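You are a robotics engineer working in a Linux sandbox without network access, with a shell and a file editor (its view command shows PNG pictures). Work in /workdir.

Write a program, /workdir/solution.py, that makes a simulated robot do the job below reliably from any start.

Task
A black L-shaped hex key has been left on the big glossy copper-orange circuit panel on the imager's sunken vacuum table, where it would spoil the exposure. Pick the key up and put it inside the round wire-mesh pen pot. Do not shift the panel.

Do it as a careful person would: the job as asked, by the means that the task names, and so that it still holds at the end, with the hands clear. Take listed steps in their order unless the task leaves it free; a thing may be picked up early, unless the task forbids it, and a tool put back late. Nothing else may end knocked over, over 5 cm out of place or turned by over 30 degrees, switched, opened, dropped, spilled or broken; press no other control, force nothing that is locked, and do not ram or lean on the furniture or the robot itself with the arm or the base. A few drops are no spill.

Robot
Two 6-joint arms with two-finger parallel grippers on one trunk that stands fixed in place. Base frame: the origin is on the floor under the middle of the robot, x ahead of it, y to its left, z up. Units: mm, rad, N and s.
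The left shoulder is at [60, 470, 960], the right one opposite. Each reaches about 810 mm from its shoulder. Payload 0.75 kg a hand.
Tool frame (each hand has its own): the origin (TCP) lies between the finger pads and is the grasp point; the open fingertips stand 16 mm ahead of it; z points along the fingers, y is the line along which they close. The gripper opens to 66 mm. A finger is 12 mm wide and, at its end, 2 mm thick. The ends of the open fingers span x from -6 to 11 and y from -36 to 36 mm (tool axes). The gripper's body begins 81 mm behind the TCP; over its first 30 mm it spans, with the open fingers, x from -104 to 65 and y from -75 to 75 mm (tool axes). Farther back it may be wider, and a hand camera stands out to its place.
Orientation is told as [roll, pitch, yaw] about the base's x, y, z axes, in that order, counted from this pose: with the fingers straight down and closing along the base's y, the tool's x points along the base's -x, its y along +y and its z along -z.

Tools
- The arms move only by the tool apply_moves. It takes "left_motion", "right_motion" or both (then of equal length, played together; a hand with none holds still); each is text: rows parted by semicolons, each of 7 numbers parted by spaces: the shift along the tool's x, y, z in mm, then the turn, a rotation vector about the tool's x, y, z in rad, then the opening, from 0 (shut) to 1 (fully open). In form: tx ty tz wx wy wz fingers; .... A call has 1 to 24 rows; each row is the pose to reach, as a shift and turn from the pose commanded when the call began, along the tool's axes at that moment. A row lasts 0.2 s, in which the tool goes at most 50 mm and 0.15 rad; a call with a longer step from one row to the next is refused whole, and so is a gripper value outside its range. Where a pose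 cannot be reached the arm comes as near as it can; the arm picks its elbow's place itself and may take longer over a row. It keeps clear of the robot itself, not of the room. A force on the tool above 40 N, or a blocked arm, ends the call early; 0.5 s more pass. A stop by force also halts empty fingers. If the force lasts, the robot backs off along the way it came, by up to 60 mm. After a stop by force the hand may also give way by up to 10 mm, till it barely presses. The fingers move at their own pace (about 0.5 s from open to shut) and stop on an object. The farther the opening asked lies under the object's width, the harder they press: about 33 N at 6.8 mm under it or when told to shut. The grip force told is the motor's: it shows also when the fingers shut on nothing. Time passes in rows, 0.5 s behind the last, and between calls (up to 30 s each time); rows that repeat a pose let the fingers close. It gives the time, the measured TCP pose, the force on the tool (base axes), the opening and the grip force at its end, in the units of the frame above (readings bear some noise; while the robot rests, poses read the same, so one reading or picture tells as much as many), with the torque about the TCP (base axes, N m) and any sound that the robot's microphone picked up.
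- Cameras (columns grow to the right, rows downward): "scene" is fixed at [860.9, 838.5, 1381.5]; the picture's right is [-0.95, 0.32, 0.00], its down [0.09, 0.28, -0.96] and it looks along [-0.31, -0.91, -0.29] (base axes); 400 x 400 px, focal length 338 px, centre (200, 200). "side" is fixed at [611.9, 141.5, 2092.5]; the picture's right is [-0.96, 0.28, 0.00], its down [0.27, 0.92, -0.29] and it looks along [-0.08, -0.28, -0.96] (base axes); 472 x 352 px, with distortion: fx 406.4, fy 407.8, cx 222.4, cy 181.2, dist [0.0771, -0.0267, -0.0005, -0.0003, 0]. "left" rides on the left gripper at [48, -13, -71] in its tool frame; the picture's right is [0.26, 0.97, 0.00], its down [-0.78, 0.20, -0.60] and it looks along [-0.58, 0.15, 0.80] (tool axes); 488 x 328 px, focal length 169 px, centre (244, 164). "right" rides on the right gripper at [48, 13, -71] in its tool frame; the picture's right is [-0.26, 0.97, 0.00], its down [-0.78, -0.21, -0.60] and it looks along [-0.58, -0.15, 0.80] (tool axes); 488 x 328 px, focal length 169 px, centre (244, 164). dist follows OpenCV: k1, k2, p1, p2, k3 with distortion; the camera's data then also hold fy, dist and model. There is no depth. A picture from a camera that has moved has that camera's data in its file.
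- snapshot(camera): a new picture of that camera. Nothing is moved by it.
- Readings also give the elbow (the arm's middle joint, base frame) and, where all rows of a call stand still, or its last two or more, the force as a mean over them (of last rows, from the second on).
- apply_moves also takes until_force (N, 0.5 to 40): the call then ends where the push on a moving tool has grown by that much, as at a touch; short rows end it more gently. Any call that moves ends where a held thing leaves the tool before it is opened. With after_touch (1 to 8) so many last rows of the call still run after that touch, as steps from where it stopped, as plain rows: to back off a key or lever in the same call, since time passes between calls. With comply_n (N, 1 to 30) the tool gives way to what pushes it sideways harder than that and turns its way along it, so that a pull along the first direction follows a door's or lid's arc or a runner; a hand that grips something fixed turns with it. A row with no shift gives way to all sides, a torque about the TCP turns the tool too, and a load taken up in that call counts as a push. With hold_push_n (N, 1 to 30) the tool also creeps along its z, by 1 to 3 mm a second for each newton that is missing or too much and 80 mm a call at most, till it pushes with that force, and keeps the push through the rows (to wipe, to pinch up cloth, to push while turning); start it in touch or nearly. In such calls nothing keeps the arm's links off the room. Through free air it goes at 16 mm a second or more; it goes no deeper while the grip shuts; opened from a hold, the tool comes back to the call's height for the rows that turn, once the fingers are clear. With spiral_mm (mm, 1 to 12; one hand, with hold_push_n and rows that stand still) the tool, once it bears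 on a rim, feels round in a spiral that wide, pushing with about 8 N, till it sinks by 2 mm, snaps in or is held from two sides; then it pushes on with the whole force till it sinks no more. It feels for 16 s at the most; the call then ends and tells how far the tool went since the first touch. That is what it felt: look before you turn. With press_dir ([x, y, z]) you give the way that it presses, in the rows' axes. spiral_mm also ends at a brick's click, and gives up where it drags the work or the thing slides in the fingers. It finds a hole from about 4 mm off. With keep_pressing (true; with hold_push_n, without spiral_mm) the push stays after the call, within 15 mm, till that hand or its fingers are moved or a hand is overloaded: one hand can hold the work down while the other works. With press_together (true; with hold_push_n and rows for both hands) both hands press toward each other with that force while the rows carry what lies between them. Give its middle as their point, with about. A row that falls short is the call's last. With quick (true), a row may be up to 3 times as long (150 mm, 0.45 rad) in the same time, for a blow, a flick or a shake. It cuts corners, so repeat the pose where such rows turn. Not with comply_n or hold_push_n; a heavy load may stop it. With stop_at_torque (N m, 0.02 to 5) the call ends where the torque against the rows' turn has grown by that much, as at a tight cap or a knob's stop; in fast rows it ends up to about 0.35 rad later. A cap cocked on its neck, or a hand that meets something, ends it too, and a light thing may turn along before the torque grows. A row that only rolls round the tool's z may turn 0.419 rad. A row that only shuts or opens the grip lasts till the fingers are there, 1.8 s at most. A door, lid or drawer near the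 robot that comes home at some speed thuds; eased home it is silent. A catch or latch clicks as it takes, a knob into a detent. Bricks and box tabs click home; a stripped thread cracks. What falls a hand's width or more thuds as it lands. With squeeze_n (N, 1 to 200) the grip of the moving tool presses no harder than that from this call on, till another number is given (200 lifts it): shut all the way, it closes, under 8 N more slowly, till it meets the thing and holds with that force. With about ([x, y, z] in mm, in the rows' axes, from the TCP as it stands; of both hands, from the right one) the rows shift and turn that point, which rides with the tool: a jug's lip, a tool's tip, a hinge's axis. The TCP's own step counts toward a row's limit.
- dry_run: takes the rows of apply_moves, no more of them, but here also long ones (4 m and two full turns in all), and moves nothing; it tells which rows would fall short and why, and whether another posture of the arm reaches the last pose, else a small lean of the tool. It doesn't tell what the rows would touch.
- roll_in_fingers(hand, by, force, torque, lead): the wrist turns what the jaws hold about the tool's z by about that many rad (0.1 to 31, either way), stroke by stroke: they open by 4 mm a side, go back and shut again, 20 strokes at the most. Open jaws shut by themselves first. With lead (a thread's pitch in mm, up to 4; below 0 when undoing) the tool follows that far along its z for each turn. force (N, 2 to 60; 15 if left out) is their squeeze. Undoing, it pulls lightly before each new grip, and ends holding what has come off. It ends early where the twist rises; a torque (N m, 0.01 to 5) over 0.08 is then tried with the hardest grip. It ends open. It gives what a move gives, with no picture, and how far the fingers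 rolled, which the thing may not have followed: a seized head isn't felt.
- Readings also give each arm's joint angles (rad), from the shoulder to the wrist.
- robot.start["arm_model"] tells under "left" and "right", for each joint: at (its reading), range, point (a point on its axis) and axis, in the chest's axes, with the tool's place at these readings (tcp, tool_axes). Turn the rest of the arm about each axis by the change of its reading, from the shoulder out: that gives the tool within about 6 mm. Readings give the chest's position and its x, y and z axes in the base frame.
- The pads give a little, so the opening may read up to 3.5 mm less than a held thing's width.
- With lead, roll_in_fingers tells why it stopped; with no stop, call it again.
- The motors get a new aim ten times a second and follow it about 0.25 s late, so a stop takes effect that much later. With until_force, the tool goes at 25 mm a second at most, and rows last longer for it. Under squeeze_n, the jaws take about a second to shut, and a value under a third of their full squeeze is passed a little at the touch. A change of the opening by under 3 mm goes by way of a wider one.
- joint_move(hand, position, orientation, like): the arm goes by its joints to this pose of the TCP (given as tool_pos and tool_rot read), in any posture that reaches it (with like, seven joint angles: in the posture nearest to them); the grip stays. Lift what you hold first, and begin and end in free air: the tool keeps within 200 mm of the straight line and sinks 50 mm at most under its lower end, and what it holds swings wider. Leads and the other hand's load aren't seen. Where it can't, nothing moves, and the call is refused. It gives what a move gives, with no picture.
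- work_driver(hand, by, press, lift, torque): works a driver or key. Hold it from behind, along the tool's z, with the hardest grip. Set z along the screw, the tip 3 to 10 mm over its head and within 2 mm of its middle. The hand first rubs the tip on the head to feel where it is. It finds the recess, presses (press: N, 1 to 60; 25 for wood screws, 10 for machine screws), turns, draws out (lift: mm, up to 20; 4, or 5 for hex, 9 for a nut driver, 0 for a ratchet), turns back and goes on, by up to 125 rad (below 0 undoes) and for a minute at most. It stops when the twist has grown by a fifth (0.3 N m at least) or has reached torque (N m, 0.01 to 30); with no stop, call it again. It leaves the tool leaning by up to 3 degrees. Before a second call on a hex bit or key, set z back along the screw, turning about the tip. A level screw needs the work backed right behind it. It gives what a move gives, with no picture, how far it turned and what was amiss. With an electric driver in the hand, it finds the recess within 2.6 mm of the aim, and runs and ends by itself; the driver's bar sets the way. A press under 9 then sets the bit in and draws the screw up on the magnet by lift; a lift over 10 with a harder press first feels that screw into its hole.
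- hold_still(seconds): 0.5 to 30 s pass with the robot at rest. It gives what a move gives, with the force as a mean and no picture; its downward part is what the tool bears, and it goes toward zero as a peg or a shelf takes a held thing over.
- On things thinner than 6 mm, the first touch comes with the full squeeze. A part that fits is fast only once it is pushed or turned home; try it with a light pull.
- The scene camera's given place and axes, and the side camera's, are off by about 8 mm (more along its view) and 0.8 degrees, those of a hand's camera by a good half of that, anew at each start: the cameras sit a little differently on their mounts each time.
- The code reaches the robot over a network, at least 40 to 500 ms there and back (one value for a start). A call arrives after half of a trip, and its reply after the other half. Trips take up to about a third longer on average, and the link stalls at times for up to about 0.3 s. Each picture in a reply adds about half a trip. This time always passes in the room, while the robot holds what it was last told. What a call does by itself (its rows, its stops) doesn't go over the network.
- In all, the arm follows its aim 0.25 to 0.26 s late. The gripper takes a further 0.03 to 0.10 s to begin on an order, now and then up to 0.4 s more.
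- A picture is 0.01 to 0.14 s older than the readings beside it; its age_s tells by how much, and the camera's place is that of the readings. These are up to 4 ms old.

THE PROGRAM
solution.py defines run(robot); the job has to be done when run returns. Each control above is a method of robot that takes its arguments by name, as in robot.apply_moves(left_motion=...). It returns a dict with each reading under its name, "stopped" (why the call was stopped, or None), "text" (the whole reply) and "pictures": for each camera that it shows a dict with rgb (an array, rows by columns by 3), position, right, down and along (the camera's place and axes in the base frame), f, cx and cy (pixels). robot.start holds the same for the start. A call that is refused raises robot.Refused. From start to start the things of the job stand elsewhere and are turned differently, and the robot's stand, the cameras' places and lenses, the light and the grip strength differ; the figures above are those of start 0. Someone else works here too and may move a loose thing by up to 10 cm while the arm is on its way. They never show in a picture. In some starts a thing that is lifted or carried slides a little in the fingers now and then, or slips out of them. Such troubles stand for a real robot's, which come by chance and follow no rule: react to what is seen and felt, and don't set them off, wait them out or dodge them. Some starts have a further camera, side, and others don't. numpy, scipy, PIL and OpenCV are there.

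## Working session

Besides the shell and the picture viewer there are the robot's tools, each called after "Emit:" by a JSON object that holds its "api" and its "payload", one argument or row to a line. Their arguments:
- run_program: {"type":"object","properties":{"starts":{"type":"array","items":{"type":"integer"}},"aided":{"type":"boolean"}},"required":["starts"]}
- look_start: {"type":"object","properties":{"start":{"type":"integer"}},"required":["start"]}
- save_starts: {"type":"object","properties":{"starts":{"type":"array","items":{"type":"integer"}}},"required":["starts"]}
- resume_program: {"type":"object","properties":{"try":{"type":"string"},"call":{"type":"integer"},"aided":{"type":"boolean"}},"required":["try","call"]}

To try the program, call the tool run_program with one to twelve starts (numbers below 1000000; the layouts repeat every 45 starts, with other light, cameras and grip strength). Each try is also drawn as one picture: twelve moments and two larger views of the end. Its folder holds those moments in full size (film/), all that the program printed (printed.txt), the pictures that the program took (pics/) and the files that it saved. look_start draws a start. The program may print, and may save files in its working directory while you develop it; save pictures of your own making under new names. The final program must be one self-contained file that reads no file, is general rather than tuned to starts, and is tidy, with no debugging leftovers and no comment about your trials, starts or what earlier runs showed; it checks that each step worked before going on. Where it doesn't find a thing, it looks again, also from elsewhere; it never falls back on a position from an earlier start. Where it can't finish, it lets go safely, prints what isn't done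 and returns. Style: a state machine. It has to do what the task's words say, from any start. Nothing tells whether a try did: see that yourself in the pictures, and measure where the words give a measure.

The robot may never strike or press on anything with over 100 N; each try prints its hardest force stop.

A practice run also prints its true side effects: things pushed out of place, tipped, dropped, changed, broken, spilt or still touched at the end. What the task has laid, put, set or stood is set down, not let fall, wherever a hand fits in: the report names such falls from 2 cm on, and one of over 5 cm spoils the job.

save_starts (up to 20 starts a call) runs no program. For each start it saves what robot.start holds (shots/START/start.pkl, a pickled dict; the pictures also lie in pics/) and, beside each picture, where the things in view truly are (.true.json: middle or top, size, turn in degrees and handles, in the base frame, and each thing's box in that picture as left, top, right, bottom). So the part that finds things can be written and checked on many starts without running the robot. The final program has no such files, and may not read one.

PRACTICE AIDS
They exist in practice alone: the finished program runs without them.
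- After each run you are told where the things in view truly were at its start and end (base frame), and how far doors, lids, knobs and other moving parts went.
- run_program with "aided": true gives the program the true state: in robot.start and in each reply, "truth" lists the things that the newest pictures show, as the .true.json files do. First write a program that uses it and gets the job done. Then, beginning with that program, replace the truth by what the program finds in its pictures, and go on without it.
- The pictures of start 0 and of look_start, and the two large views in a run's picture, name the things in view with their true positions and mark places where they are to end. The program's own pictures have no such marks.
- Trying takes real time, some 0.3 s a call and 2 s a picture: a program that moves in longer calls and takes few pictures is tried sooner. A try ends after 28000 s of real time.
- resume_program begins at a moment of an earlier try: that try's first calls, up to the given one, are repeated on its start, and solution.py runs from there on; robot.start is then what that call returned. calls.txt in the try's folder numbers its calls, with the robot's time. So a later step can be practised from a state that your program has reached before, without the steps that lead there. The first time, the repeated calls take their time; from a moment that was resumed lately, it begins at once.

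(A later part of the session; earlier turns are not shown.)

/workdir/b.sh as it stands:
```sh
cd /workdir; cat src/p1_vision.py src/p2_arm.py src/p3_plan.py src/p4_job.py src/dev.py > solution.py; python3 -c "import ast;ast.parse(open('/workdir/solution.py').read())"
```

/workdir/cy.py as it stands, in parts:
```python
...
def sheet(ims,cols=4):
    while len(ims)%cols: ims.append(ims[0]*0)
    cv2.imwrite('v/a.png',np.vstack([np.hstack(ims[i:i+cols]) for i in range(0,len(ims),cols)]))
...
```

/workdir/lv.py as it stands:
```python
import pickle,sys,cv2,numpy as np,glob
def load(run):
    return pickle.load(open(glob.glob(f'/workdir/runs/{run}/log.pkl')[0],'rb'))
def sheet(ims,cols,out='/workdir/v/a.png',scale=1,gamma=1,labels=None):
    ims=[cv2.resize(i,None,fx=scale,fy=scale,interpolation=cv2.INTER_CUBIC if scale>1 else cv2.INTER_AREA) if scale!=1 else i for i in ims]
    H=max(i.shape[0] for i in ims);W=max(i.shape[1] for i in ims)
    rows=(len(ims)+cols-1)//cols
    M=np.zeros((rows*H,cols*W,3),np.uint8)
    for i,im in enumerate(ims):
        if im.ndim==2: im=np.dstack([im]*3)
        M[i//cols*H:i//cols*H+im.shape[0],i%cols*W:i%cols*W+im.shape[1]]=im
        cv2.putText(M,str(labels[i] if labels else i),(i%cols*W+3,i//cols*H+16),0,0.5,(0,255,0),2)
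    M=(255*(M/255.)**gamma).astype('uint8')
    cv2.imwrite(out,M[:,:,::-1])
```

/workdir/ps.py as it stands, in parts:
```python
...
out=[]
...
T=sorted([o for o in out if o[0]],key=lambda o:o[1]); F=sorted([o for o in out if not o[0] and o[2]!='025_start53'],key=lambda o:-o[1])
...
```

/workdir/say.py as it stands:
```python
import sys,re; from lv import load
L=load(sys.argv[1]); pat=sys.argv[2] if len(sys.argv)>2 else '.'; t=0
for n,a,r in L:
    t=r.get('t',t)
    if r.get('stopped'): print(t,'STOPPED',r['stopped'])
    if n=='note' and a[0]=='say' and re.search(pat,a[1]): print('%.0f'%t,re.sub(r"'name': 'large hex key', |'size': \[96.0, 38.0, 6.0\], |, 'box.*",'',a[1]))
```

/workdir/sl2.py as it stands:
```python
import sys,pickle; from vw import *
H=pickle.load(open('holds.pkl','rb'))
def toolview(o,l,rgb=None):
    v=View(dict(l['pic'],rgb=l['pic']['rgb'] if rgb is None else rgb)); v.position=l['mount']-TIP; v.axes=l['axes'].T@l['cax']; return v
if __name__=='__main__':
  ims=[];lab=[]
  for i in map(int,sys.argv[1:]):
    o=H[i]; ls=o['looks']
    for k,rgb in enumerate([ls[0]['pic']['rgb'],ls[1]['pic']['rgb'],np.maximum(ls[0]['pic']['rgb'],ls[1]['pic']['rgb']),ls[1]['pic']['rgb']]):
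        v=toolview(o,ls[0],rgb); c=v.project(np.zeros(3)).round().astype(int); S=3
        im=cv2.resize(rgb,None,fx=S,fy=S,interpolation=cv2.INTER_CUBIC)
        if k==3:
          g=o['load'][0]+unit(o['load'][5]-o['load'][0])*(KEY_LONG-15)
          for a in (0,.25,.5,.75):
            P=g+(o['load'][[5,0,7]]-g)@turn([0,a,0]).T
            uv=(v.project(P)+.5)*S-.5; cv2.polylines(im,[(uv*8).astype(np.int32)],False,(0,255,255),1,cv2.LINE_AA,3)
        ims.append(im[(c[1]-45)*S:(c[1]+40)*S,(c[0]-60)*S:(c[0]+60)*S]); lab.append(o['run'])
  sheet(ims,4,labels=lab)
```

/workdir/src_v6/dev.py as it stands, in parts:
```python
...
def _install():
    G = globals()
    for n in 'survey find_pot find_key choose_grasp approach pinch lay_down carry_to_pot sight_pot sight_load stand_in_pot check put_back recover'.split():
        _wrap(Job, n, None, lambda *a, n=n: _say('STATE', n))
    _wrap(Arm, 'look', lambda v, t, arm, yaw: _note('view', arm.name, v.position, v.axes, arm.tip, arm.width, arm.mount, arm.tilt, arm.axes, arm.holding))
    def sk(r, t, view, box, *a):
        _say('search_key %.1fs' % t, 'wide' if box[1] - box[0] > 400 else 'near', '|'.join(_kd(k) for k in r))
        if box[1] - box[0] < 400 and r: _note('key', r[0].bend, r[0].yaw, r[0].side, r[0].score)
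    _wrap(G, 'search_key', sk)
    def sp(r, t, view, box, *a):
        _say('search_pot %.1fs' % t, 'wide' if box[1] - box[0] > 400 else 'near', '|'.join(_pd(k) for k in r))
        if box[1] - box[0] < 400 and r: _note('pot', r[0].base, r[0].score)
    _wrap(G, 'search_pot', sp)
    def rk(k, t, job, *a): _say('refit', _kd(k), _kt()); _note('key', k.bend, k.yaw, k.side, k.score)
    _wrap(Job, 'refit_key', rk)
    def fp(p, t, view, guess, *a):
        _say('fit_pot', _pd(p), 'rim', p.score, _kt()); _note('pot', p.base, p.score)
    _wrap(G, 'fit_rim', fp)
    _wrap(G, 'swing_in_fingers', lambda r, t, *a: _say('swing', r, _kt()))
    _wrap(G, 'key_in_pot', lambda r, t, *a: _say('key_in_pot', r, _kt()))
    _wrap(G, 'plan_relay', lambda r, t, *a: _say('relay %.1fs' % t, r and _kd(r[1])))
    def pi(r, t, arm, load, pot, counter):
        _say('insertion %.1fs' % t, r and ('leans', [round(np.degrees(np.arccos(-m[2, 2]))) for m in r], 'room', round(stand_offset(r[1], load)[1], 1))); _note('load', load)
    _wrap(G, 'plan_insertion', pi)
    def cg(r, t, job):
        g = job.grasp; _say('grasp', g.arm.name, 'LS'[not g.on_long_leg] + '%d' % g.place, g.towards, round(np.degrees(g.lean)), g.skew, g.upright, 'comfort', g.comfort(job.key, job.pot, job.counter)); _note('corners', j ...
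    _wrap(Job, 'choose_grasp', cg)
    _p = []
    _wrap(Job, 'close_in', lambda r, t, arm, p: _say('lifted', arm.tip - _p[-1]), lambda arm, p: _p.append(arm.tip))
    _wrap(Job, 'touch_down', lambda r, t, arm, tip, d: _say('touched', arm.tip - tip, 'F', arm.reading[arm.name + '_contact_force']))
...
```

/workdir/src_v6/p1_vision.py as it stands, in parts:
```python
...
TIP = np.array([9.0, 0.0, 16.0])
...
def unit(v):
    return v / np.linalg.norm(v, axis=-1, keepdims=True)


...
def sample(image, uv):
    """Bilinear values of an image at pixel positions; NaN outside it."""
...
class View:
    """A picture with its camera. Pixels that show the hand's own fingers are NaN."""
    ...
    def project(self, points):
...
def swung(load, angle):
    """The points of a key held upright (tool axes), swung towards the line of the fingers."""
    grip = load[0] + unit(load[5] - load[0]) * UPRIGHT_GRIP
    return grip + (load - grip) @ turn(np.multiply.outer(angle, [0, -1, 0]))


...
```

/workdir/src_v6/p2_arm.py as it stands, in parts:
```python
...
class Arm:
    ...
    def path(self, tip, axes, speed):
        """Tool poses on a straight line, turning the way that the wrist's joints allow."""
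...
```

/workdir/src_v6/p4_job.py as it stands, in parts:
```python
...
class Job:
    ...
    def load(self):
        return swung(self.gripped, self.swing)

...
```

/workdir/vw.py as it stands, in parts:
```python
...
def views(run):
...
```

View /workdir/v/m.png

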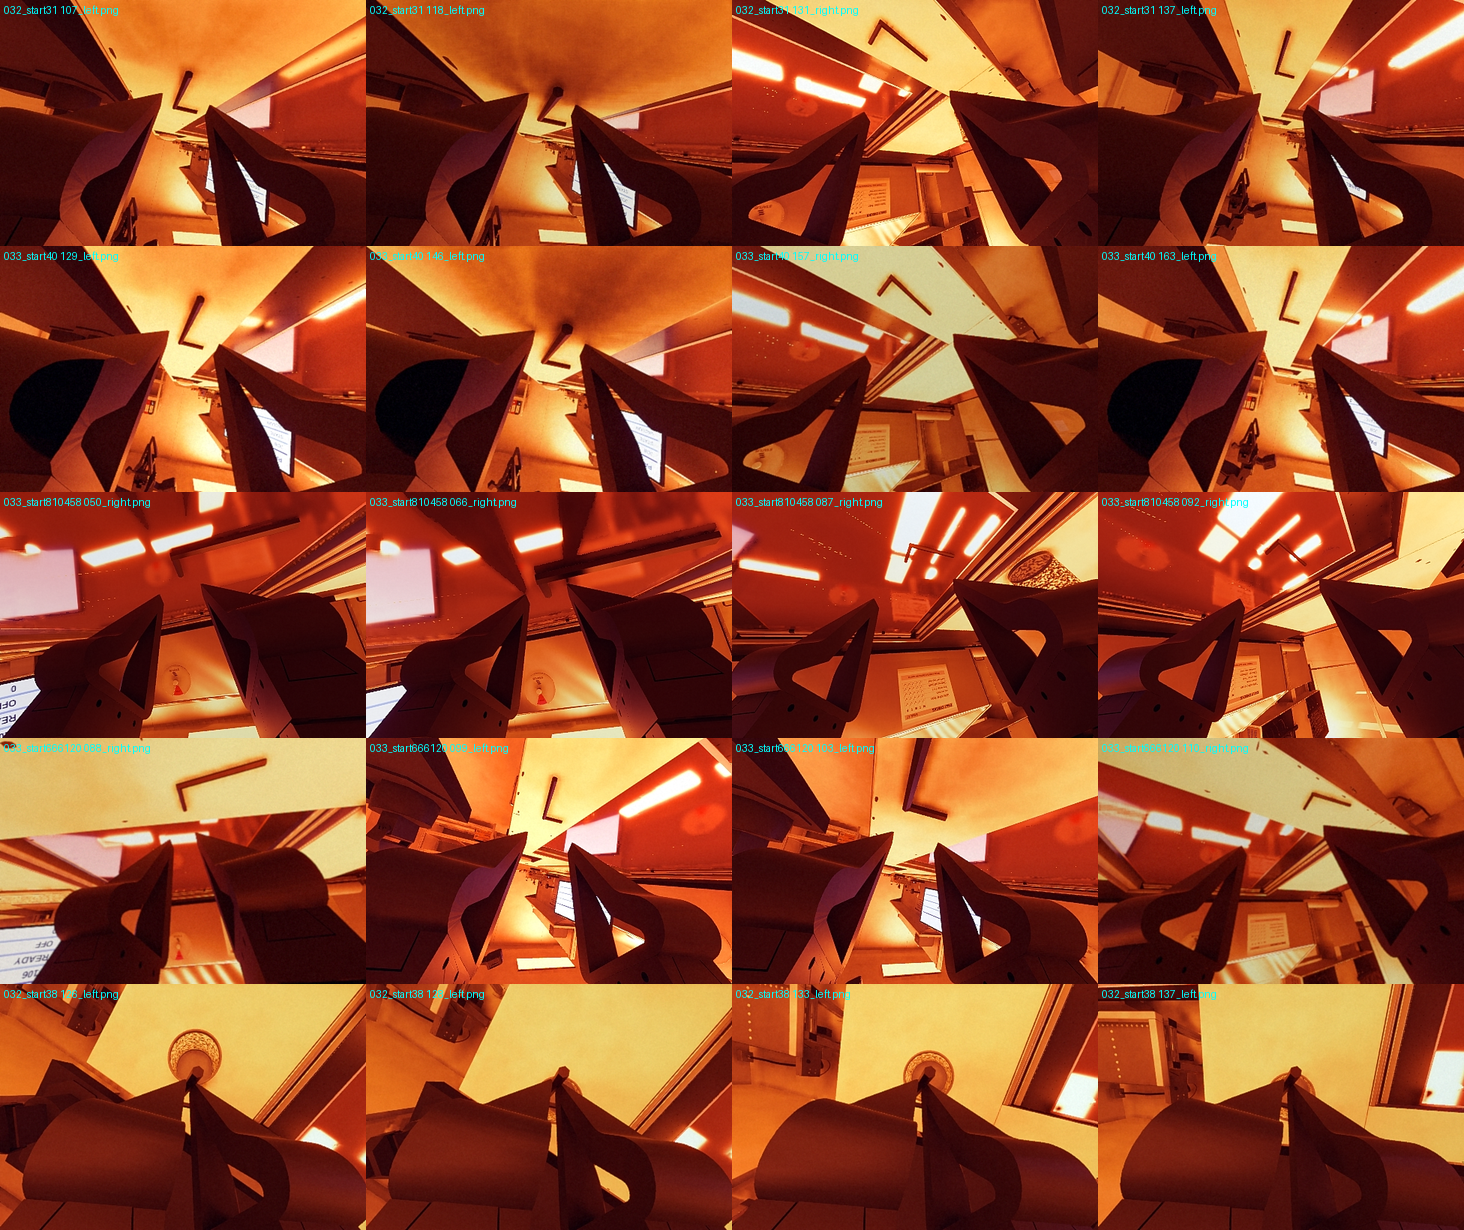

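```bash
cd /workdir && cp solution.py final_v1.py && bash b.sh
```

```text
(no output)
```

Emit:
{"api": "run_program", "payload": {
  "starts": [38,31,40,810458,34,41],
  "aided": true
}}

```text
start 38: the program ran to its end; ended at 243 s after 133 calls; force stops 0; side effects: none; picture: runs/034_start38/film.png
truly, at the start (base frame, mm): large hex key middle [497.0, -178.0, 878.0], turned -90.0 degrees; pen pot middle [384.0, 222.0, 949.0], turned 83.0 degrees; circuit panel middle [641.0, -308.0, 874.0], turned -90.0 degrees; cordless mouse middle [348.0, -770.0, 920.0], turned -96.0 degrees; hard mouse mat middle [356.0, -797.0, 901.0], turned -89.0 degrees; vacuum switch middle [250.0, -720.0, 801.0], turned to 0.0 degrees (shut 0.0, open 90.0)
truly, at the end (base frame, mm): large hex key middle [392.0, 212.0, 949.0], turned 148.0 degrees; pen pot middle [384.0, 222.0, 949.0], turned 83.0 degrees; circuit panel middle [641.0, -308.0, 874.0], turned -90.0 degrees; cordless mouse middle [348.0, -770.0, 920.0], turned -96.0 degrees; hard mouse mat middle [356.0, -797.0, 901.0], turned -89.0 degrees
truly, parts that move: vacuum switch turns from 0 (shut) to 90 (open) degrees: 0 at the start, 0 to 0 on the way, 0 at the end; vacuum table slides from 0 (shut) to 760 (open) mm: 0 at the start, 0 to 0 on the way, 0 at the end
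The hex key stands in the pen pot.

start 31: the program ran to its end; ended at 224 s after 184 calls; force stops 0; side effects: none; picture: runs/034_start31/film.png
truly, at the start (base frame, mm): large hex key middle [598.0, -130.0, 877.0], turned -90.0 degrees; pen pot middle [427.0, 145.0, 949.0], turned -14.0 degrees; circuit panel middle [742.0, -260.0, 873.0], turned -90.0 degrees
truly, at the end (base frame, mm): large hex key middle [428.0, 142.0, 945.0], turned -162.0 degrees; pen pot middle [423.0, 146.0, 949.0], turned -17.0 degrees; circuit panel middle [742.0, -260.0, 873.0], turned -90.0 degrees; cordless mouse middle [398.0, -770.0, 920.0], turned -96.0 degrees; hard mouse mat middle [406.0, -797.0, 901.0], turned -89.0 degrees; vacuum switch middle [300.0, -720.0, 801.0], turned to 0.0 degrees (shut 0.0, open 90.0)
truly, parts that move: vacuum switch turns from 0 (shut) to 90 (open) degrees: 0 at the start, 0 to 0 on the way, 0 at the end; vacuum table slides from 0 (shut) to 760 (open) mm: 0 at the start, 0 to 0 on the way, 0 at the end
The hex key stands in the pen pot.

start 40: the program ran to its end; ended at 295 s after 219 calls; force stops 0; side effects: none; picture: runs/034_start40/film.png
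truly, at the start (base frame, mm): large hex key middle [607.0, -130.0, 877.0], turned -90.0 degrees; pen pot middle [329.0, 212.0, 949.0], turned 89.0 degrees; circuit panel middle [751.0, -260.0, 873.0], turned -90.0 degrees; cordless mouse middle [398.0, -770.0, 920.0], turned -96.0 degrees; hard mouse mat middle [406.0, -797.0, 901.0], turned -89.0 degrees; vacuum switch middle [300.0, -720.0, 801.0], turned to 0.0 degrees (shut 0.0, open 90.0)
truly, at the end (base frame, mm): large hex key middle [317.0, 205.0, 951.0], turned 42.0 degrees; pen pot middle [329.0, 212.0, 949.0], turned 89.0 degrees; circuit panel middle [751.0, -260.0, 873.0], turned -90.0 degrees; cordless mouse middle [398.0, -770.0, 920.0], turned -96.0 degrees; hard mouse mat middle [406.0, -797.0, 901.0], turned -89.0 degrees
truly, parts that move: vacuum switch turns from 0 (shut) to 90 (open) degrees: 0 at the start, 0 to 0 on the way, 0 at the end; vacuum table slides from 0 (shut) to 760 (open) mm: 0 at the start, 0 to 0 on the way, 0 at the end
The hex key stands in the pen pot.

start 810458: the program ran to its end; ended at 239 s after 180 calls; force stops 0; side effects: none; picture: runs/034_start810458/film.png
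truly, at the start (base frame, mm): large hex key middle [610.0, -80.0, 877.0], turned -90.0 degrees; pen pot middle [548.0, 138.0, 949.0], turned -92.0 degrees; circuit panel middle [754.0, -210.0, 873.0], turned -90.0 degrees
truly, at the end (base frame, mm): large hex key middle [550.0, 120.0, 952.0], turned 90.0 degrees; pen pot middle [547.0, 138.0, 949.0], turned -95.0 degrees; circuit panel middle [754.0, -210.0, 873.0], turned -90.0 degrees; cordless mouse middle [398.0, -720.0, 920.0], turned -96.0 degrees; hard mouse mat middle [405.0, -747.0, 901.0], turned -89.0 degrees; vacuum switch middle [300.0, -670.0, 801.0], turned to 0.0 degrees (shut 0.0, open 90.0)
truly, parts that move: vacuum switch turns from 0 (shut) to 90 (open) degrees: 0 at the start, 0 to 0 on the way, 0 at the end; vacuum table slides from 0 (shut) to 760 (open) mm: 0 at the start, 0 to 0 on the way, -0 at the end
The hex key stands in the pen pot.

start 34: the program ran to its end; ended at 270 s after 211 calls; force stops 0; side effects: none; picture: runs/034_start34/film.png
truly, at the start (base frame, mm): large hex key middle [547.0, -180.0, 878.0], turned -90.0 degrees; pen pot middle [547.0, 95.0, 949.0], turned 93.0 degrees; circuit panel middle [691.0, -310.0, 874.0], turned -90.0 degrees
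truly, at the end (base frame, mm): large hex key middle [562.0, 82.0, 952.0], turned -117.0 degrees; pen pot middle [544.0, 93.0, 949.0], turned 94.0 degrees; circuit panel middle [691.0, -310.0, 874.0], turned -90.0 degrees; cordless mouse middle [398.0, -770.0, 920.0], turned -96.0 degrees; hard mouse mat middle [406.0, -797.0, 901.0], turned -89.0 degrees; vacuum switch middle [300.0, -720.0, 801.0], turned to 0.0 degrees (shut 0.0, open 90.0)
truly, parts that move: vacuum switch turns from 0 (shut) to 90 (open) degrees: 0 at the start, 0 to 0 on the way, 0 at the end; vacuum table slides from 0 (shut) to 760 (open) mm: 0 at the start, 0 to 0 on the way, 0 at the end
The hex key stands in the pen pot.

start 41: the program ran to its end; ended at 300 s after 194 calls; force stops 0; side effects: none; picture: runs/034_start41/film.png
truly, at the start (base frame, mm): large hex key middle [604.0, -130.0, 878.0], turned -90.0 degrees; pen pot middle [440.0, 264.0, 949.0], turned -95.0 degrees; circuit panel middle [747.0, -260.0, 874.0], turned -90.0 degrees; cordless mouse middle [448.0, -770.0, 920.0], turned -96.0 degrees; vacuum switch middle [350.0, -720.0, 801.0], turned to 0.0 degrees (shut 0.0, open 90.0); hard mouse mat middle [456.0, -797.0, 901.0], turned -89.0 degrees
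truly, at the end (base frame, mm): large hex key middle [444.0, 255.0, 946.0], turned -163.0 degrees; pen pot middle [439.0, 259.0, 949.0], turned -98.0 degrees; circuit panel middle [747.0, -260.0, 874.0], turned -90.0 degrees; cordless mouse middle [448.0, -770.0, 920.0], turned -96.0 degrees; hard mouse mat middle [456.0, -797.0, 901.0], turned -89.0 degrees; vacuum switch middle [350.0, -720.0, 801.0], turned to 0.0 degrees (shut 0.0, open 90.0)
truly, parts that move: vacuum switch turns from 0 (shut) to 90 (open) degrees: 0 at the start, 0 to 0 on the way, 0 at the end; vacuum table slides from 0 (shut) to 760 (open) mm: 0 at the start, 0 to 0 on the way, -0 at the end
The hex key stands in the pen pot.
```

```bash
cd /workdir && cp final_v1.py solution.py && export OMP_NUM_THREADS=1 && timeout 300 python3 summ2.py '034*' | sed 's/T\[[^]]*\]//g; s/L\[[^]]*\]//g' | cut -c1-520; for s in 38 31 41; do echo == $s; timeout 100 python3 say.py 034_start$s 'EXC|fit_pot|swing|key_in_pot|insertion|STOP' | cut -c1-150; done
```

```text
034_start31 224s FIND_P@13 P0.78 FIND_K@24 |r S22 1 28 0 c1.0 .71 .60 .57  .11  EXC pinch Blocked('the fingers did not close on the key') RECOVE@78 FIND_K@84 |r L32 1 19 0 c1.0 .73 .75 .72  .47   .81 FIND_P@143 P0.81 |l L77 -1 45 0 c0.92 .94 .84 .85  .66 P0.80 rim0.98  P0.95 area590 {'pen': [-4.0, 1.0, -3.0]}
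034_start34 270s FIND_P@13 P0.52 P0.72 FIND_K@28 |r L32 1 19 0 c1.0 .73 .74 .71  .19  EXC pinch Blocked('the fingers did not close on the key') RECOVE@83 FIND_K@88 |r L32 1 19 0 c1.0 .73 .71 .73  .54   .94 FIND_P@151 P0.55 |l L77 -1 45 0 c1.0 .93 .85 .83  .66 STOP(stopped in row 11 (left hand): the held thing left the tool;) EXC carry_to_pot Slipped() RECOVE@184 FIND_K@185 |l L77 -1 45 0 c0.34 .92 .88 .86  .67 P0.54 rim0.86  P0.69 area339 {'pen': [-3.0, -2.0, 1.0]}
034_start38 242s FIND_P@16 P0.83 FIND_K@29 |r L32 1 19 0 c1.0 .77 .74 .72  .49   .94 FIND_P@130 P0.82 |l L77 -1 45 0 c1.0 .93 .86 .82  .65 P0.75 SWING0.43 P0.87 P0.84 rim0.96  P0.91 area447 {}
034_start40 295s FIND_P@10 P0.42 P0.30 P0.14 P0.59 FIND_K@43 |r S22 1 34 0 c1.0 .54 .45 .57  .43  EXC pinch Slipped() RECOVE@106 FIND_K@108 |r S22 1 31 0 c1.0 .63 .53 .47  .47   .82 FIND_P@173 P0.43 |l L77 -1 45 0 c1.0 .91 .87 .87  .68 STOP(stopped in row 13 (left hand): the held thing left the tool;) EXC carry_to_pot Slipped() RECOVE@212 FIND_K@214 |l L77 -1 45 0 c0.45 .92 .84 .84  .62 P0.46 rim0.57  P0.64 area279 {}
034_start41 300s FIND_P@12 P0.90 FIND_K@25 |r S22 1 31 0 c0.98 .66 .52 .62  .56   .74 FIND_P@116 P0.93 |l L77 -1 45 0 c1.0 .93 .70 |r L32 1 19 0 c1.0 .93 .91 .93  .90  .93 FIND_P@198 P0.92 |l L77 -1 45 0 c1.0 .92 .86 .82  .65 P0.78 rim0.97  P0.86 area536 {'pen': [-1.0, -5.0, -3.0]}
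034_start810458 239s FIND_P@12 P0.61 FIND_K@23 |r S22 1 46 0 c1.0 .69 .69 .69  .56   .84 FIND_P@109 P0.60 |l L77 -1 45 0 c1.0 .90 |l L77 -1 45 0 c0.86 .91 .87 .86  .53 STOP(stopped in row 15 (left hand): the held thing left the tool;) EXC carry_to_pot Slipped() RECOVE@152 FIND_K@154 |l L77 -1 39 0 c0.64 .90 .87 .87  .54 P0.57 rim0.59  P0.67 area269 {'pen': [-1.0, 0.0, -3.0]}
== 38
177 insertion 0.1s ('leans', [27, 27], 'room', 13.4)
187 insertion 0.1s ('leans', [27, 27], 'room', 13.4)
191 swing 0.43 TRUE [404.0, 224.0, 1082.0] yaw 157.0 tilt 77
191 insertion 0.2s ('leans', [26, 26], 'room', 14.2)
197 swing 0.0 TRUE [369.0, 213.0, 1083.0] yaw 138.0 tilt 76
197 insertion 0.1s ('leans', [27, 27], 'room', 13.4)
203 swing 0.0 TRUE [400.0, 212.0, 1083.0] yaw 128.0 tilt 77
212 fit_pot [382. 221. 895.] s0.96 rim 0.96 TRUE [392.0, 214.0, 972.0] yaw 128.0 tilt 76
231 key_in_pot 447 TRUE [392.0, 212.0, 949.0] yaw 148.0 tilt 67
== 31
78 EXC pinch Blocked('the fingers did not close on the key')
175 insertion 0.1s ('leans', [29, 29], 'room', 12.9)
183 insertion 0.1s ('leans', [29, 29], 'room', 12.9)
187 swing 0.0 TRUE [442.0, 144.0, 1097.0] yaw 178.0 tilt 75
194 fit_pot [427. 140. 898.] s0.98 rim 0.98 TRUE [436.0, 143.0, 968.0] yaw 173.0 tilt 76
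216 key_in_pot 590 TRUE [428.0, 142.0, 945.0] yaw -162.0 tilt 55
== 41
242 insertion 0.2s ('leans', [27, 27], 'room', 13.4)
251 insertion 0.1s ('leans', [27, 27], 'room', 13.4)
255 swing 0.0 TRUE [459.0, 267.0, 1095.0] yaw -177.0 tilt 69
263 fit_pot [436. 263. 892.] s0.97 rim 0.97 TRUE [452.0, 261.0, 977.0] yaw -180.0 tilt 69
290 key_in_pot 536 TRUE [444.0, 255.0, 946.0] yaw -163.0 tilt 57
```

```bash
cd /workdir && export OMP_NUM_THREADS=1 && cat vw.py | head -50; ls *.py | tr '\n' ' '
```

```text
import sys; sys.path.insert(0,'src')
from p1_vision import *; from lv import *
def views(run):
    L=load(run); out=[];t=0; tr={}
    for i,(n,a,r) in enumerate(L):
        t=r.get('t',t)
        now={x['name']:x for x in r.get('truth') or []}; tr={**tr,**now}
        if n=='snapshot':
            v=View(r['pictures'][a['camera']]); e=dict(v=v,cam=a['camera'],t=t,truth=tr,now=now,marks=[],pic=r['pictures'][a['camera']],run=run); out.append(e)
        if n=='note' and a[0] in('view','sview'):
            if a[0]=='sview': e=[o for o in out if o['pic']['rgb'] is a[8]['rgb']][0]
            v=e['v']; e.update(tip=a[4],width=a[5],mount=a[6],tilt=a[7],kind=a[0],holding=len(a)>9 and a[9])
            v.position=a[6] if a[6] is not None else np.array([48,13 if a[1]=='right' else -13,-70.]); s=1 if a[1]=='left' else -1
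            c0=L[0][2]; R=Rotation.from_euler('xyz',c0[a[1]+'_tool_rot']).as_matrix()@np.diag([-1.,1,-1]); v.axes=R.T@View(c0['pictures'][a[1]]).axes
            for side in(-1,1):
                for solid in(FINGER,CARRIAGE): v.hide((solid+[0,max(a[5],0)/2,0])*[1,side,1])
            v.position,v.axes=a[2],a[3]
        if n=='note' and a[0] in('key','pot'): e['marks'].append(a)
    return out
def draw(e,S=1,marks=None):
    v=e['v'];im=cv2.resize(v.rgb.astype('uint8'),None,fx=S,fy=S,interpolation=cv2.INTER_CUBIC)
    def line(X,c):
        uv=(v.project(X)+.5)*S-.5; uv=uv[np.isfinite(uv).all(1)]
        if len(uv): cv2.polylines(im,[(uv*8).clip(-1e6,1e6).astype(np.int32)],False,c,1,cv2.LINE_AA,3)
    for a in (e['marks'] if marks is None else marks):
        if a[0]=='key':
            k=Key(a[1],a[2],a[3]); line([k.bend+k.long_way*KEY_LONG,k.bend,k.bend+k.short_way*KEY_SHORT],(0,255,255))
        else:
            for h in(2,POT_HEIGHT): line(a[1]+UP*h+POT_RADIUS*heading(np.linspace(0,6.3,50)),(0,160,255))
    return im
if __name__=='__main__':
    V=[];rows=328
    for spec in sys.argv[1:]:
        if spec.isdigit(): rows=int(spec); continue
        run,t0,t1=spec.split(':'); V+=[e for e in views(run) if float(t0)<=e['t']<=float(t1) and e['cam'] in HANDS]
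    sheet([draw(e)[:rows] for e in V],4,labels=['%s %s %.0f'%(e['run'][9:],e['cam'],e['t']) for e in V],scale=.85)
a1.py a2.py a3.py a4.py a5.py a6.py a7.py a8.py base_exp.py br.py calls.py cf.py cn.py cy.py d1.py d2.py d3.py d4.py d5.py d6.py ds.py e_.py ed.py final_v1.py ip1.py ip2.py ip3.py k1.py k2.py k3.py k4.py k5.py k6.py k7.py k8.py k9.py kin.py lv.py man.py mc.py mc2.py mc3.py mc4.py mkexp.py mkres.py mont.py mont2.py moved.py mv.py mv2.py p1.py p2.py p3.py pc.py ps.py pt1.py pt2.py q1.py q2.py q3.py q4.py rel.py rm.py say.py seq.py sl.py sl2.py sl3.py sl4.py sl5.py sl6.py slips.py solution.py st.py study.py summ.py summ2.py t1.py t2.py tips.py touch.py vk.py vw.py 
```

```bash
cd /workdir && export OMP_NUM_THREADS=1 && grep -l swing_in_fingers *.py | tr '\n' ' '; cat > sw1.py <<'E'
import sys; sys.path.insert(0,'src')
from vw import *
def pairs(run):
    """(sighting, view, gripped, swing said, t) for each sight_load look of a logged run"""
    L=load(run); V=views(run); vi=iter(V); out=[]; state=None; gripped=None; sight=None; cur=None; fresh=True
    for n,a,r in L:
        if n=='snapshot':
            cur=next(vi)
            if state=='sight_pot': sight=cur
        if n=='note' and a[0]=='say' and a[1].startswith('STATE'):
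            state=a[1].split()[1]
            if state=='pinch': fresh=True
        if n=='note' and a[0]=='load' and fresh: gripped=a[1]; fresh=False
        if n=='note' and a[0]=='view': cur['axes']=a[8]; cur['arm']=a[1]
        if n=='note' and a[0]=='say' and a[1].startswith('swing '):
            out.append(dict(sight=sight,e=cur,gripped=gripped,said=float(a[1].split()[1]),t=cur['t'],run=run))
    return out
def toolview(e):
    v=copy(e['v']); v.position=e['mount']-TIP; v.axes=e['axes'].T@e['v'].axes; return v
if __name__=='__main__':
    ims=[]
    for p in pairs(sys.argv[1]):
        v=toolview(p['e']); s=toolview(p['sight'])
        g=np.maximum(v.green,s.green)
        for base in (s.rgb,v.rgb,np.repeat(np.nan_to_num(g)[...,None],3,2)):
            S=4; im=cv2.resize(base.astype('uint8'),None,fx=S,fy=S,interpolation=cv2.INTER_CUBIC)
            if base is not s.rgb and base is not v.rgb:
                for ang,c in((0,(0,255,0)),(.43,(0,255,255))):
                    l=swung(p['gripped'],ang); uv=(v.project(l[[5,0,7]])+.5)*S-.5
                    cv2.polylines(im,[(uv*8).astype(np.int32)],False,c,1,cv2.LINE_AA,3)
            ims.append(im[30*S:140*S,200*S:310*S])
    sheet(ims,3,labels=['']*len(ims),scale=.8)
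E
python3 sw1.py 034_start38
```

```text
final_v1.py sl4.py solution.py 
```

View /workdir/v/a.png

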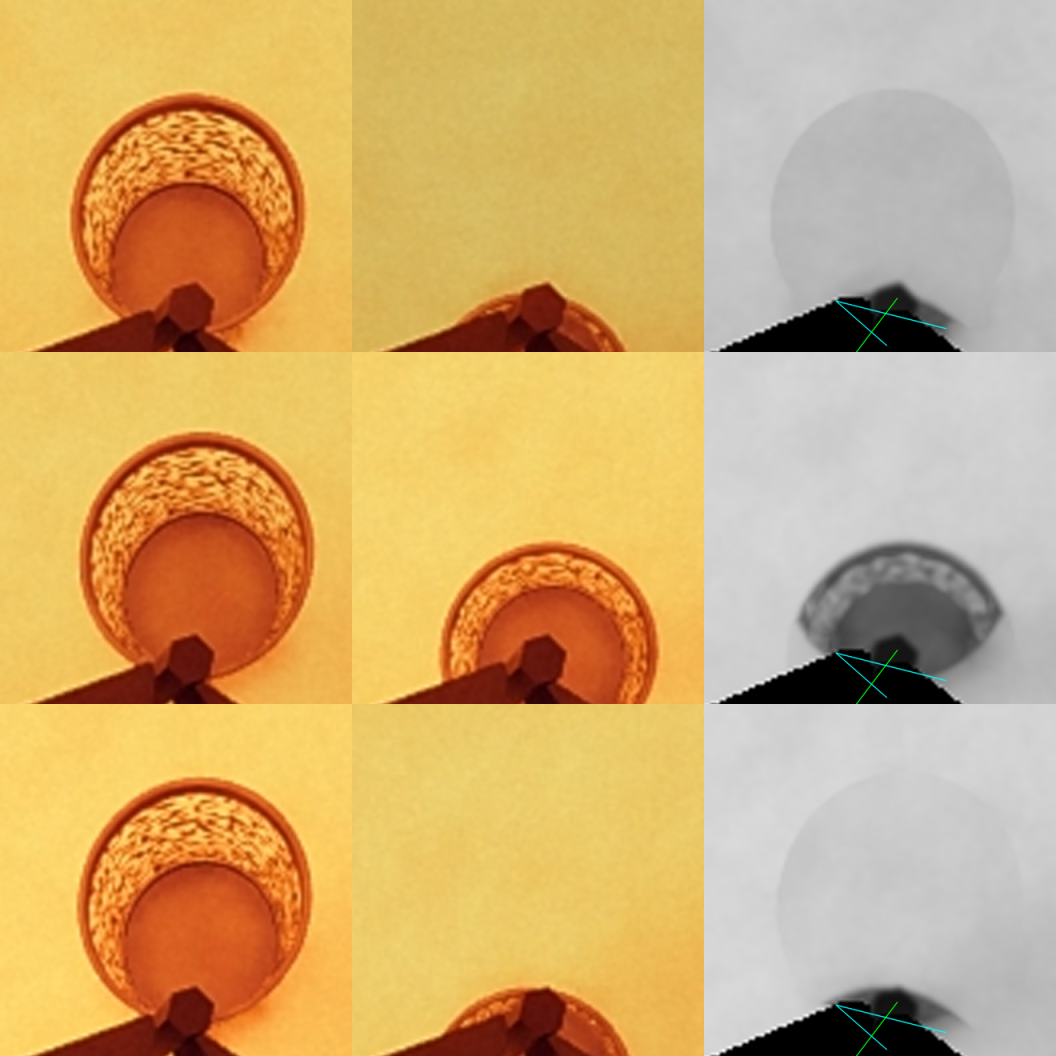

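```bash
cd /workdir && export OMP_NUM_THREADS=1 && cat sl4.py | head -60; ls runs | cut -c1-3 | sort | uniq -c | tr '\n' ' '
```

```text
from sl2 import *
for i,o in enumerate(H):
    ls=o['looks']; v=toolview(o,ls[0]); w=toolview(o,ls[1])
    for side in(-1,1):
        for solid in(FINGER,CARRIAGE): v.hide((solid+[0,ls[0]['width']/2,0])*[1,side,1]-TIP)
    v.green=np.maximum(v.green,w.green); print(round(swing_in_fingers(v,o['load']),2),end=' ')
print(swung(o['load'],.5)[0],o['load'][0])
      1 003       3 004       1 005       4 006       4 007      12 008       6 009       8 010       1 011      10 012       9 013       1 014       1 015       1 016       1 017       1 018       1 019       8 020       1 021       1 022       1 023       1 024      12 025      10 026      12 027       8 028       4 029       6 030       4 031      10 032      12 033       6 034 
```

```bash
cd /workdir && export OMP_NUM_THREADS=1 && cat sl2.py | head -50; cat sl.py | head -50; ls *.pkl
```

```text
import sys,pickle; from vw import *
H=pickle.load(open('holds.pkl','rb'))
def toolview(o,l,rgb=None):
    v=View(dict(l['pic'],rgb=l['pic']['rgb'] if rgb is None else rgb)); v.position=l['mount']-TIP; v.axes=l['axes'].T@l['cax']; return v
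if __name__=='__main__':
  ims=[];lab=[]
  for i in map(int,sys.argv[1:]):
    o=H[i]; ls=o['looks']
    for k,rgb in enumerate([ls[0]['pic']['rgb'],ls[1]['pic']['rgb'],np.maximum(ls[0]['pic']['rgb'],ls[1]['pic']['rgb']),ls[1]['pic']['rgb']]):
        v=toolview(o,ls[0],rgb); c=v.project(np.zeros(3)).round().astype(int); S=3
        im=cv2.resize(rgb,None,fx=S,fy=S,interpolation=cv2.INTER_CUBIC)
        if k==3:
          g=o['load'][0]+unit(o['load'][5]-o['load'][0])*(KEY_LONG-15)
          for a in (0,.25,.5,.75):
            P=g+(o['load'][[5,0,7]]-g)@turn([0,a,0]).T
            uv=(v.project(P)+.5)*S-.5; cv2.polylines(im,[(uv*8).astype(np.int32)],False,(0,255,255),1,cv2.LINE_AA,3)
        ims.append(im[(c[1]-45)*S:(c[1]+40)*S,(c[0]-60)*S:(c[0]+60)*S]); lab.append(o['run'])
  sheet(ims,4,labels=lab)
import sys,glob,os; from vw import *
import pickle
out=[]
for d in sorted(glob.glob('runs/0[012]*')):
    run=os.path.basename(d)
    if not os.path.exists(d+'/log.pkl') or run<'005': continue
    try: L=load(run)
    except Exception as e: continue
    state=None; load_=None; t=0; tr=None; pic=None; cur=None
    for n,a,r in L:
        t=r.get('t',t)
        for x in r.get('truth') or []:
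            if 'hex' in x['name']: tr=x
        if n=='snapshot': pic=r['pictures'][a['camera']]; rd=r
        if n=='note' and a[0]=='say' and a[1].startswith('STATE'):
            state=a[1].split()[1]
            if state=='carry_to_pot': cur=dict(run=run,looks=[],start=L[0][2]); out.append(cur)
        if n=='note' and a[0]=='load' and cur is not None: cur.setdefault('load',a[1])
        if n=='note' and a[0]=='view' and len(a)>9 and a[9] and state in('sight_pot','sight_load','stand_in_pot') and cur is not None:
            cur['looks'].append(dict(t=t,pic=pic,arm=a[1],pos=a[2],cax=a[3],tip=a[4],width=a[5],mount=a[6],axes=a[8],truth=tr,state=state))
out=[o for o in out if o['looks'] and 'load' in o]
for o in out:
    s=[]
    for l in o['looks']:
        way=l['axes']@unit(o['load'][5]-o['load'][0]); z=l['axes'][:,2]
        exp=np.degrees(np.arccos(np.clip(-(way@unit(-z*[1,1,0]))*1,-1,1)))
        s.append('%d/%d'%(l['truth']['tilt'],exp))
    print(o['run'],' '.join(s))
    o['start']={'pictures':{k:{kk:vv for kk,vv in v.items()} for k,v in o['start']['pictures'].items() if k in HANDS},**{k:v for k,v in o['start'].items() if 'tool' in k}}
pickle.dump(out,open('holds.pkl','wb'))
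bad0.pkl
bad1.pkl
corners.pkl
holds.pkl
inpot.pkl
inpot_r.pkl
k1.pkl
k2.pkl
mc2_0.pkl
mc2_1.pkl
pt0.pkl
pt1.pkl
q1.pkl
s0.pkl
s1.pkl
s2.pkl
s3.pkl
```

```bash
cd /workdir && export OMP_NUM_THREADS=1 && cat > sw2.py <<'E'
from sw1 import *
import glob,os,pickle
D=[]
for d in sorted(glob.glob('runs/0[123]*')):
    run=os.path.basename(d)
    if not os.path.exists(d+'/log.pkl'): continue
    try: P=pairs(run)
    except Exception as e: continue
    for p in P:
        if p['sight'] is None or 'axes' not in p['e'] or 'axes' not in p['sight']: continue
        v,s=toolview(p['e']),toolview(p['sight']); tr=p['e']['truth'].get('large hex key')
        ax=p['e']['axes']; way=ax@unit(p['gripped'][5]-p['gripped'][0]); z=ax[:,2]
        exp=np.degrees(np.arccos(np.clip(-(way@unit(-z*[1,1,0])),-1,1)))
        c=(np.array(tr['centre'])-p['e']['tip'])@ax
        D.append(dict(run=run,t=p['t'],said=p['said'],gripped=p['gripped'],a=p['e']['pic'],b=p['sight']['pic'],hid=v.hidden,pos=v.position,axes=v.axes,tilt=tr['tilt'],exp=exp,c=c))
pickle.dump(D,open('swings.pkl','wb')); print(len(D))
E
timeout 550 python3 sw2.py
cat > sw3.py <<'E'
import sys,pickle; sys.path.insert(0,'src')
from p1_vision import *
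D=pickle.load(open('swings.pkl','rb'))
def mk(d):
    v,s=View(d['a']),View(d['b']); v.position,v.axes=d['pos'],d['axes']
    for im in (v.green,v.red): im[d['hid']]=np.nan
    return v,s
def feat(d):
    v,s=mk(d); load=d['gripped']
    G=np.maximum(v.green,s.green); R=np.exp(np.maximum(v.red,s.red))-20
    green=lambda p: sample(G,v.project(p)); red=lambda p: sample(R,v.project(p))
    angles=np.arange(0.15,0.9,0.015)
    bends,ends=(np.stack([swung(load,angles)[:,i]+[0,y,0] for y in(-3,0,3)]) for i in(0,7))
    leg,out=np.linspace(bends,ends,11)[:10],unit(np.cross([0,1,0],bends-v.position))
    def c(f,clip):
        around=np.fmin.reduce([f(leg[-3:]+7*out).mean(0),f(leg[-3:]-8*out).mean(0),f(ends+5*unit(ends-bends)+1.5*out)])
        within=f(leg+out)
        return np.nan_to_num((around.clip(0,clip)+20)/(np.fmax.reduce(within)+20)*np.isfinite(within[-2:]).all(0)),around,np.fmax.reduce(within)
    g,ga,gw=c(green,140); r,ra,rw=c(red,999)
    i=np.unravel_index(g.argmax(),g.shape); j=np.unravel_index(r.argmax(),r.shape)
    return angles[i[1]],g[i],ga[i],gw[i],r[i],ra[i],rw[i],angles[j[1]],r[j]
if __name__=='__main__':
    F=[feat(d) for d in D]
    for d,f in sorted(zip(D,F),key=lambda x:-x[1][1])[:26]:
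        print('%-17s %3.0f said %.2f tilt %2d/%3d c%s | g: ang %.2f c %.2f (%3.0f/%3.0f) | r there %.2f (%3.0f/%3.0f) | best r %.2f %.2f'%(d['run'],d['t'],d['said'],d['tilt'],d['exp'],d['c'].round()[[0,2]],*f))
    print(np.sort([f[8] for f in F])[::-1][:30].round(2))
E
timeout 300 python3 sw3.py
```

```text
79
026_start60       166 said 0.37 tilt 102/ 85 c[-16.  32.] | g: ang 0.37 c 1.76 (206/ 71) | r there 2.00 (270/125) | best r 0.37 2.00
026_start60       171 said 0.37 tilt 105/ 89 c[-17.  33.] | g: ang 0.37 c 1.69 (130/ 69) | r there 1.77 (236/125) | best r 0.37 1.77
034_start38       191 said 0.43 tilt 77/ 76 c[-20.  26.] | g: ang 0.43 c 1.55 (158/ 83) | r there 1.11 (236/212) | best r 0.43 1.11
021_start23       154 said 0.58 tilt 112/ 88 c[-14.  27.] | g: ang 0.58 c 1.53 ( 86/ 49) | r there 1.21 (218/178) | best r 0.57 1.21
021_start23       158 said 0.54 tilt 109/ 86 c[-13.  28.] | g: ang 0.54 c 1.43 (100/ 64) | r there 1.16 (227/192) | best r 0.54 1.16
027_start73       134 said 0.00 tilt 70/ 75 c[-24.  17.] | g: ang 0.45 c 1.33 (112/ 79) | r there 0.98 (201/206) | best r 0.46 1.05
022_start6        692 said 0.00 tilt 78/ 76 c[-45.   9.] | g: ang 0.39 c 1.22 (171/112) | r there 1.03 (262/255) | best r 0.43 1.07
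022_start6        679 said 0.00 tilt 78/ 76 c[-45.   8.] | g: ang 0.42 c 1.16 (193/118) | r there 1.05 (258/246) | best r 0.43 1.07
034_start810458   207 said 0.00 tilt 84/ 84 c[-24.  18.] | g: ang 0.57 c 1.10 (103/ 92) | r there 0.99 (215/217) | best r 0.58 1.04
025_start52       235 said 0.00 tilt 96/ 99 c[-29.  20.] | g: ang 0.60 c 1.08 (104/ 96) | r there 1.00 (237/237) | best r 0.57 1.01
026_start50       168 said 0.00 tilt 82/ 84 c[-23.  15.] | g: ang 0.76 c 1.06 (101/ 94) | r there 1.01 (228/225) | best r 0.76 1.01
034_start38       197 said 0.00 tilt 76/ 75 c[-21.  26.] | g: ang 0.45 c 1.06 ( 91/ 85) | r there 1.01 (219/216) | best r 0.45 1.01
034_start38       203 said 0.00 tilt 77/ 76 c[-21.  25.] | g: ang 0.46 c 1.05 (174/132) | r there 0.99 (256/258) | best r 0.48 1.00
031_start185      161 said 0.00 tilt 85/ 85 c[-25.  18.] | g: ang 0.79 c 1.04 ( 88/ 84) | r there 1.00 (219/218) | best r 0.81 1.00
028_start93       295 said 0.00 tilt 83/ 85 c[-24.  21.] | g: ang 0.49 c 1.04 (104/ 99) | r there 0.97 (237/246) | best r 0.69 0.99
030_start114      196 said 0.00 tilt 81/ 84 c[-19.  13.] | g: ang 0.37 c 1.02 (121/118) | r there 0.97 (186/193) | best r 0.52 1.00
022_start6        666 said 0.00 tilt 84/ 74 c[-44.   4.] | g: ang 0.39 c 0.99 (239/141) | r there 1.06 (278/261) | best r 0.42 1.11
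022_start6        652 said 0.00 tilt 84/ 74 c[-43.   4.] | g: ang 0.39 c 0.98 (253/143) | r there 1.07 (280/260) | best r 0.42 1.07
034_start40       269 said 0.00 tilt 79/ 74 c[-18.  18.] | g: ang 0.60 c 0.98 (111/114) | r there 1.00 (254/255) | best r 0.60 1.00
027_start64       166 said 0.00 tilt 73/ 73 c[-23.  18.] | g: ang 0.45 c 0.97 (128/133) | r there 0.88 (210/242) | best r 0.87 0.92
022_start6        707 said 0.00 tilt 78/ 76 c[-46.  10.] | g: ang 0.42 c 0.93 (213/151) | r there 1.02 (268/263) | best r 0.42 1.02
028_start107      186 said 0.00 tilt 78/ 78 c[-22.  18.] | g: ang 0.36 c 0.93 (225/152) | r there 1.10 (276/250) | best r 0.36 1.10
025_start68       168 said 0.00 tilt 82/ 84 c[-26.  12.] | g: ang 0.55 c 0.93 ( 72/ 79) | r there 0.90 (190/212) | best r 0.78 0.97
034_start41       255 said 0.00 tilt 69/ 75 c[-17.  14.] | g: ang 0.43 c 0.92 (161/155) | r there 0.97 (249/258) | best r 0.45 1.00
026_start60       149 said 0.00 tilt 100/ 86 c[-16.  34.] | g: ang 0.37 c 0.90 (210/157) | r there 1.21 (268/217) | best r 0.37 1.21
031_start140      182 said 0.00 tilt 83/ 84 c[-21.  14.] | g: ang 0.78 c 0.88 ( 77/ 89) | r there 0.99 (185/188) | best r 0.78 0.99
[2.   1.77 1.21 1.21 1.16 1.11 1.11 1.1  1.07 1.07 1.07 1.05 1.04 1.03
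 1.02 1.02 1.02 1.02 1.01 1.01 1.01 1.01 1.01 1.01 1.01 1.01 1.01 1.01
 1.   1.  ]
```

```bash
cd /workdir && export OMP_NUM_THREADS=1 && cat > sw4.py <<'E'
from sw3 import *
from lv import sheet
def feat2(d):
    v,s=mk(d); load=d['gripped']
    R=np.maximum(v.red,s.red); red=lambda p: sample(R,v.project(p))
    angles=np.arange(0.15,0.9,0.015)
    bends,ends=(np.stack([swung(load,angles)[:,i]+[0,y,0] for y in(-3,0,3)]) for i in(0,7))
    leg,out=np.linspace(bends,ends,11)[:10],unit(np.cross([0,1,0],bends-v.position))
    around=np.fmin.reduce([red(leg[-3:]+7*out).mean(0),red(leg[-3:]-8*out).mean(0),red(ends+5*unit(ends-bends)+1.5*out)])
    within=red(leg+out); ok=np.isfinite(within[-2:]).all(0)
    res=[]
    for w in (np.fmax.reduce(within), np.nanmean(within[-3:],0), within[-2:].mean(0)):
        c=np.nan_to_num((around-w)*ok); i=np.unravel_index(c.argmax(),c.shape); res+= [angles[i[1]],c[i]]
    return res
import warnings; warnings.simplefilter('ignore')
F=[feat2(d) for d in D]; G=[feat(d) for d in D]
order=sorted(range(len(D)),key=lambda i:-F[i][3])[:16]
ims=[];lab=[]
for i in order:
    d=D[i]; print('%-17s %3.0f said %.2f tilt %2d/%3d g %.2f | max %.2f %.2f mean3 %.2f %.2f mean2 %.2f %.2f'%(d['run'],d['t'],d['said'],d['tilt'],d['exp'],G[i][1],*F[i]))
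    v,s=mk(d); c=v.project(np.zeros(3)).round().astype(int); rgb=np.maximum(d['a']['rgb'],d['b']['rgb'])
    ims.append(cv2.resize(rgb[c[1]-40:c[1]+30,c[0]-45:c[0]+45],None,fx=3.5,fy=3.5,interpolation=cv2.INTER_CUBIC)); lab.append('%s %.0f'%(d['run'],d['t']))
sheet(ims[:12],4,labels=lab[:12])
E
timeout 300 python3 sw4.py
```

```text
026_start60       166 said 0.37 tilt 102/ 85 g 1.76 | max 0.37 0.71 mean3 0.37 0.78 mean2 0.37 0.78
027_start73       134 said 0.00 tilt 70/ 75 g 1.33 | max 0.48 0.05 mean3 0.51 0.72 mean2 0.51 0.73
025_start53       172 said 1.35 tilt 85/ 87 g 0.86 | max 0.15 0.00 mean3 0.49 0.72 mean2 0.49 0.72
026_start60       171 said 0.37 tilt 105/ 89 g 1.69 | max 0.37 0.59 mean3 0.37 0.68 mean2 0.37 0.68
031_start140      182 said 0.00 tilt 83/ 84 g 0.88 | max 0.15 0.00 mean3 0.49 0.65 mean2 0.49 0.65
027_start61       184 said 0.00 tilt 90/ 90 g 0.69 | max 0.15 0.00 mean3 0.51 0.50 mean2 0.51 0.39
027_start63       167 said 0.00 tilt 81/ 83 g 0.73 | max 0.15 0.00 mean3 0.57 0.50 mean2 0.57 0.49
030_start140      209 said 0.00 tilt 88/ 90 g 0.57 | max 0.15 0.00 mean3 0.49 0.49 mean2 0.49 0.49
025_start65       292 said 0.00 tilt 88/ 87 g 0.73 | max 0.15 0.00 mean3 0.54 0.48 mean2 0.54 0.35
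034_start38       203 said 0.00 tilt 77/ 76 g 1.05 | max 0.48 0.00 mean3 0.46 0.46 mean2 0.46 0.27
021_start23       158 said 0.54 tilt 109/ 86 g 1.43 | max 0.54 0.15 mean3 0.54 0.45 mean2 0.54 0.43
025_start68       168 said 0.00 tilt 82/ 84 g 0.93 | max 0.15 0.00 mean3 0.79 0.43 mean2 0.78 0.41
028_start93       295 said 0.00 tilt 83/ 85 g 1.04 | max 0.15 0.00 mean3 0.49 0.41 mean2 0.49 0.31
026_start60       149 said 0.00 tilt 100/ 86 g 0.90 | max 0.37 0.21 mean3 0.45 0.39 mean2 0.45 0.23
025_start60       330 said 0.00 tilt 87/ 86 g 0.73 | max 0.66 0.00 mean3 0.43 0.37 mean2 0.43 0.27
026_start55       187 said 0.00 tilt 94/ 96 g 0.85 | max 0.15 0.00 mean3 0.52 0.36 mean2 0.52 0.21
```

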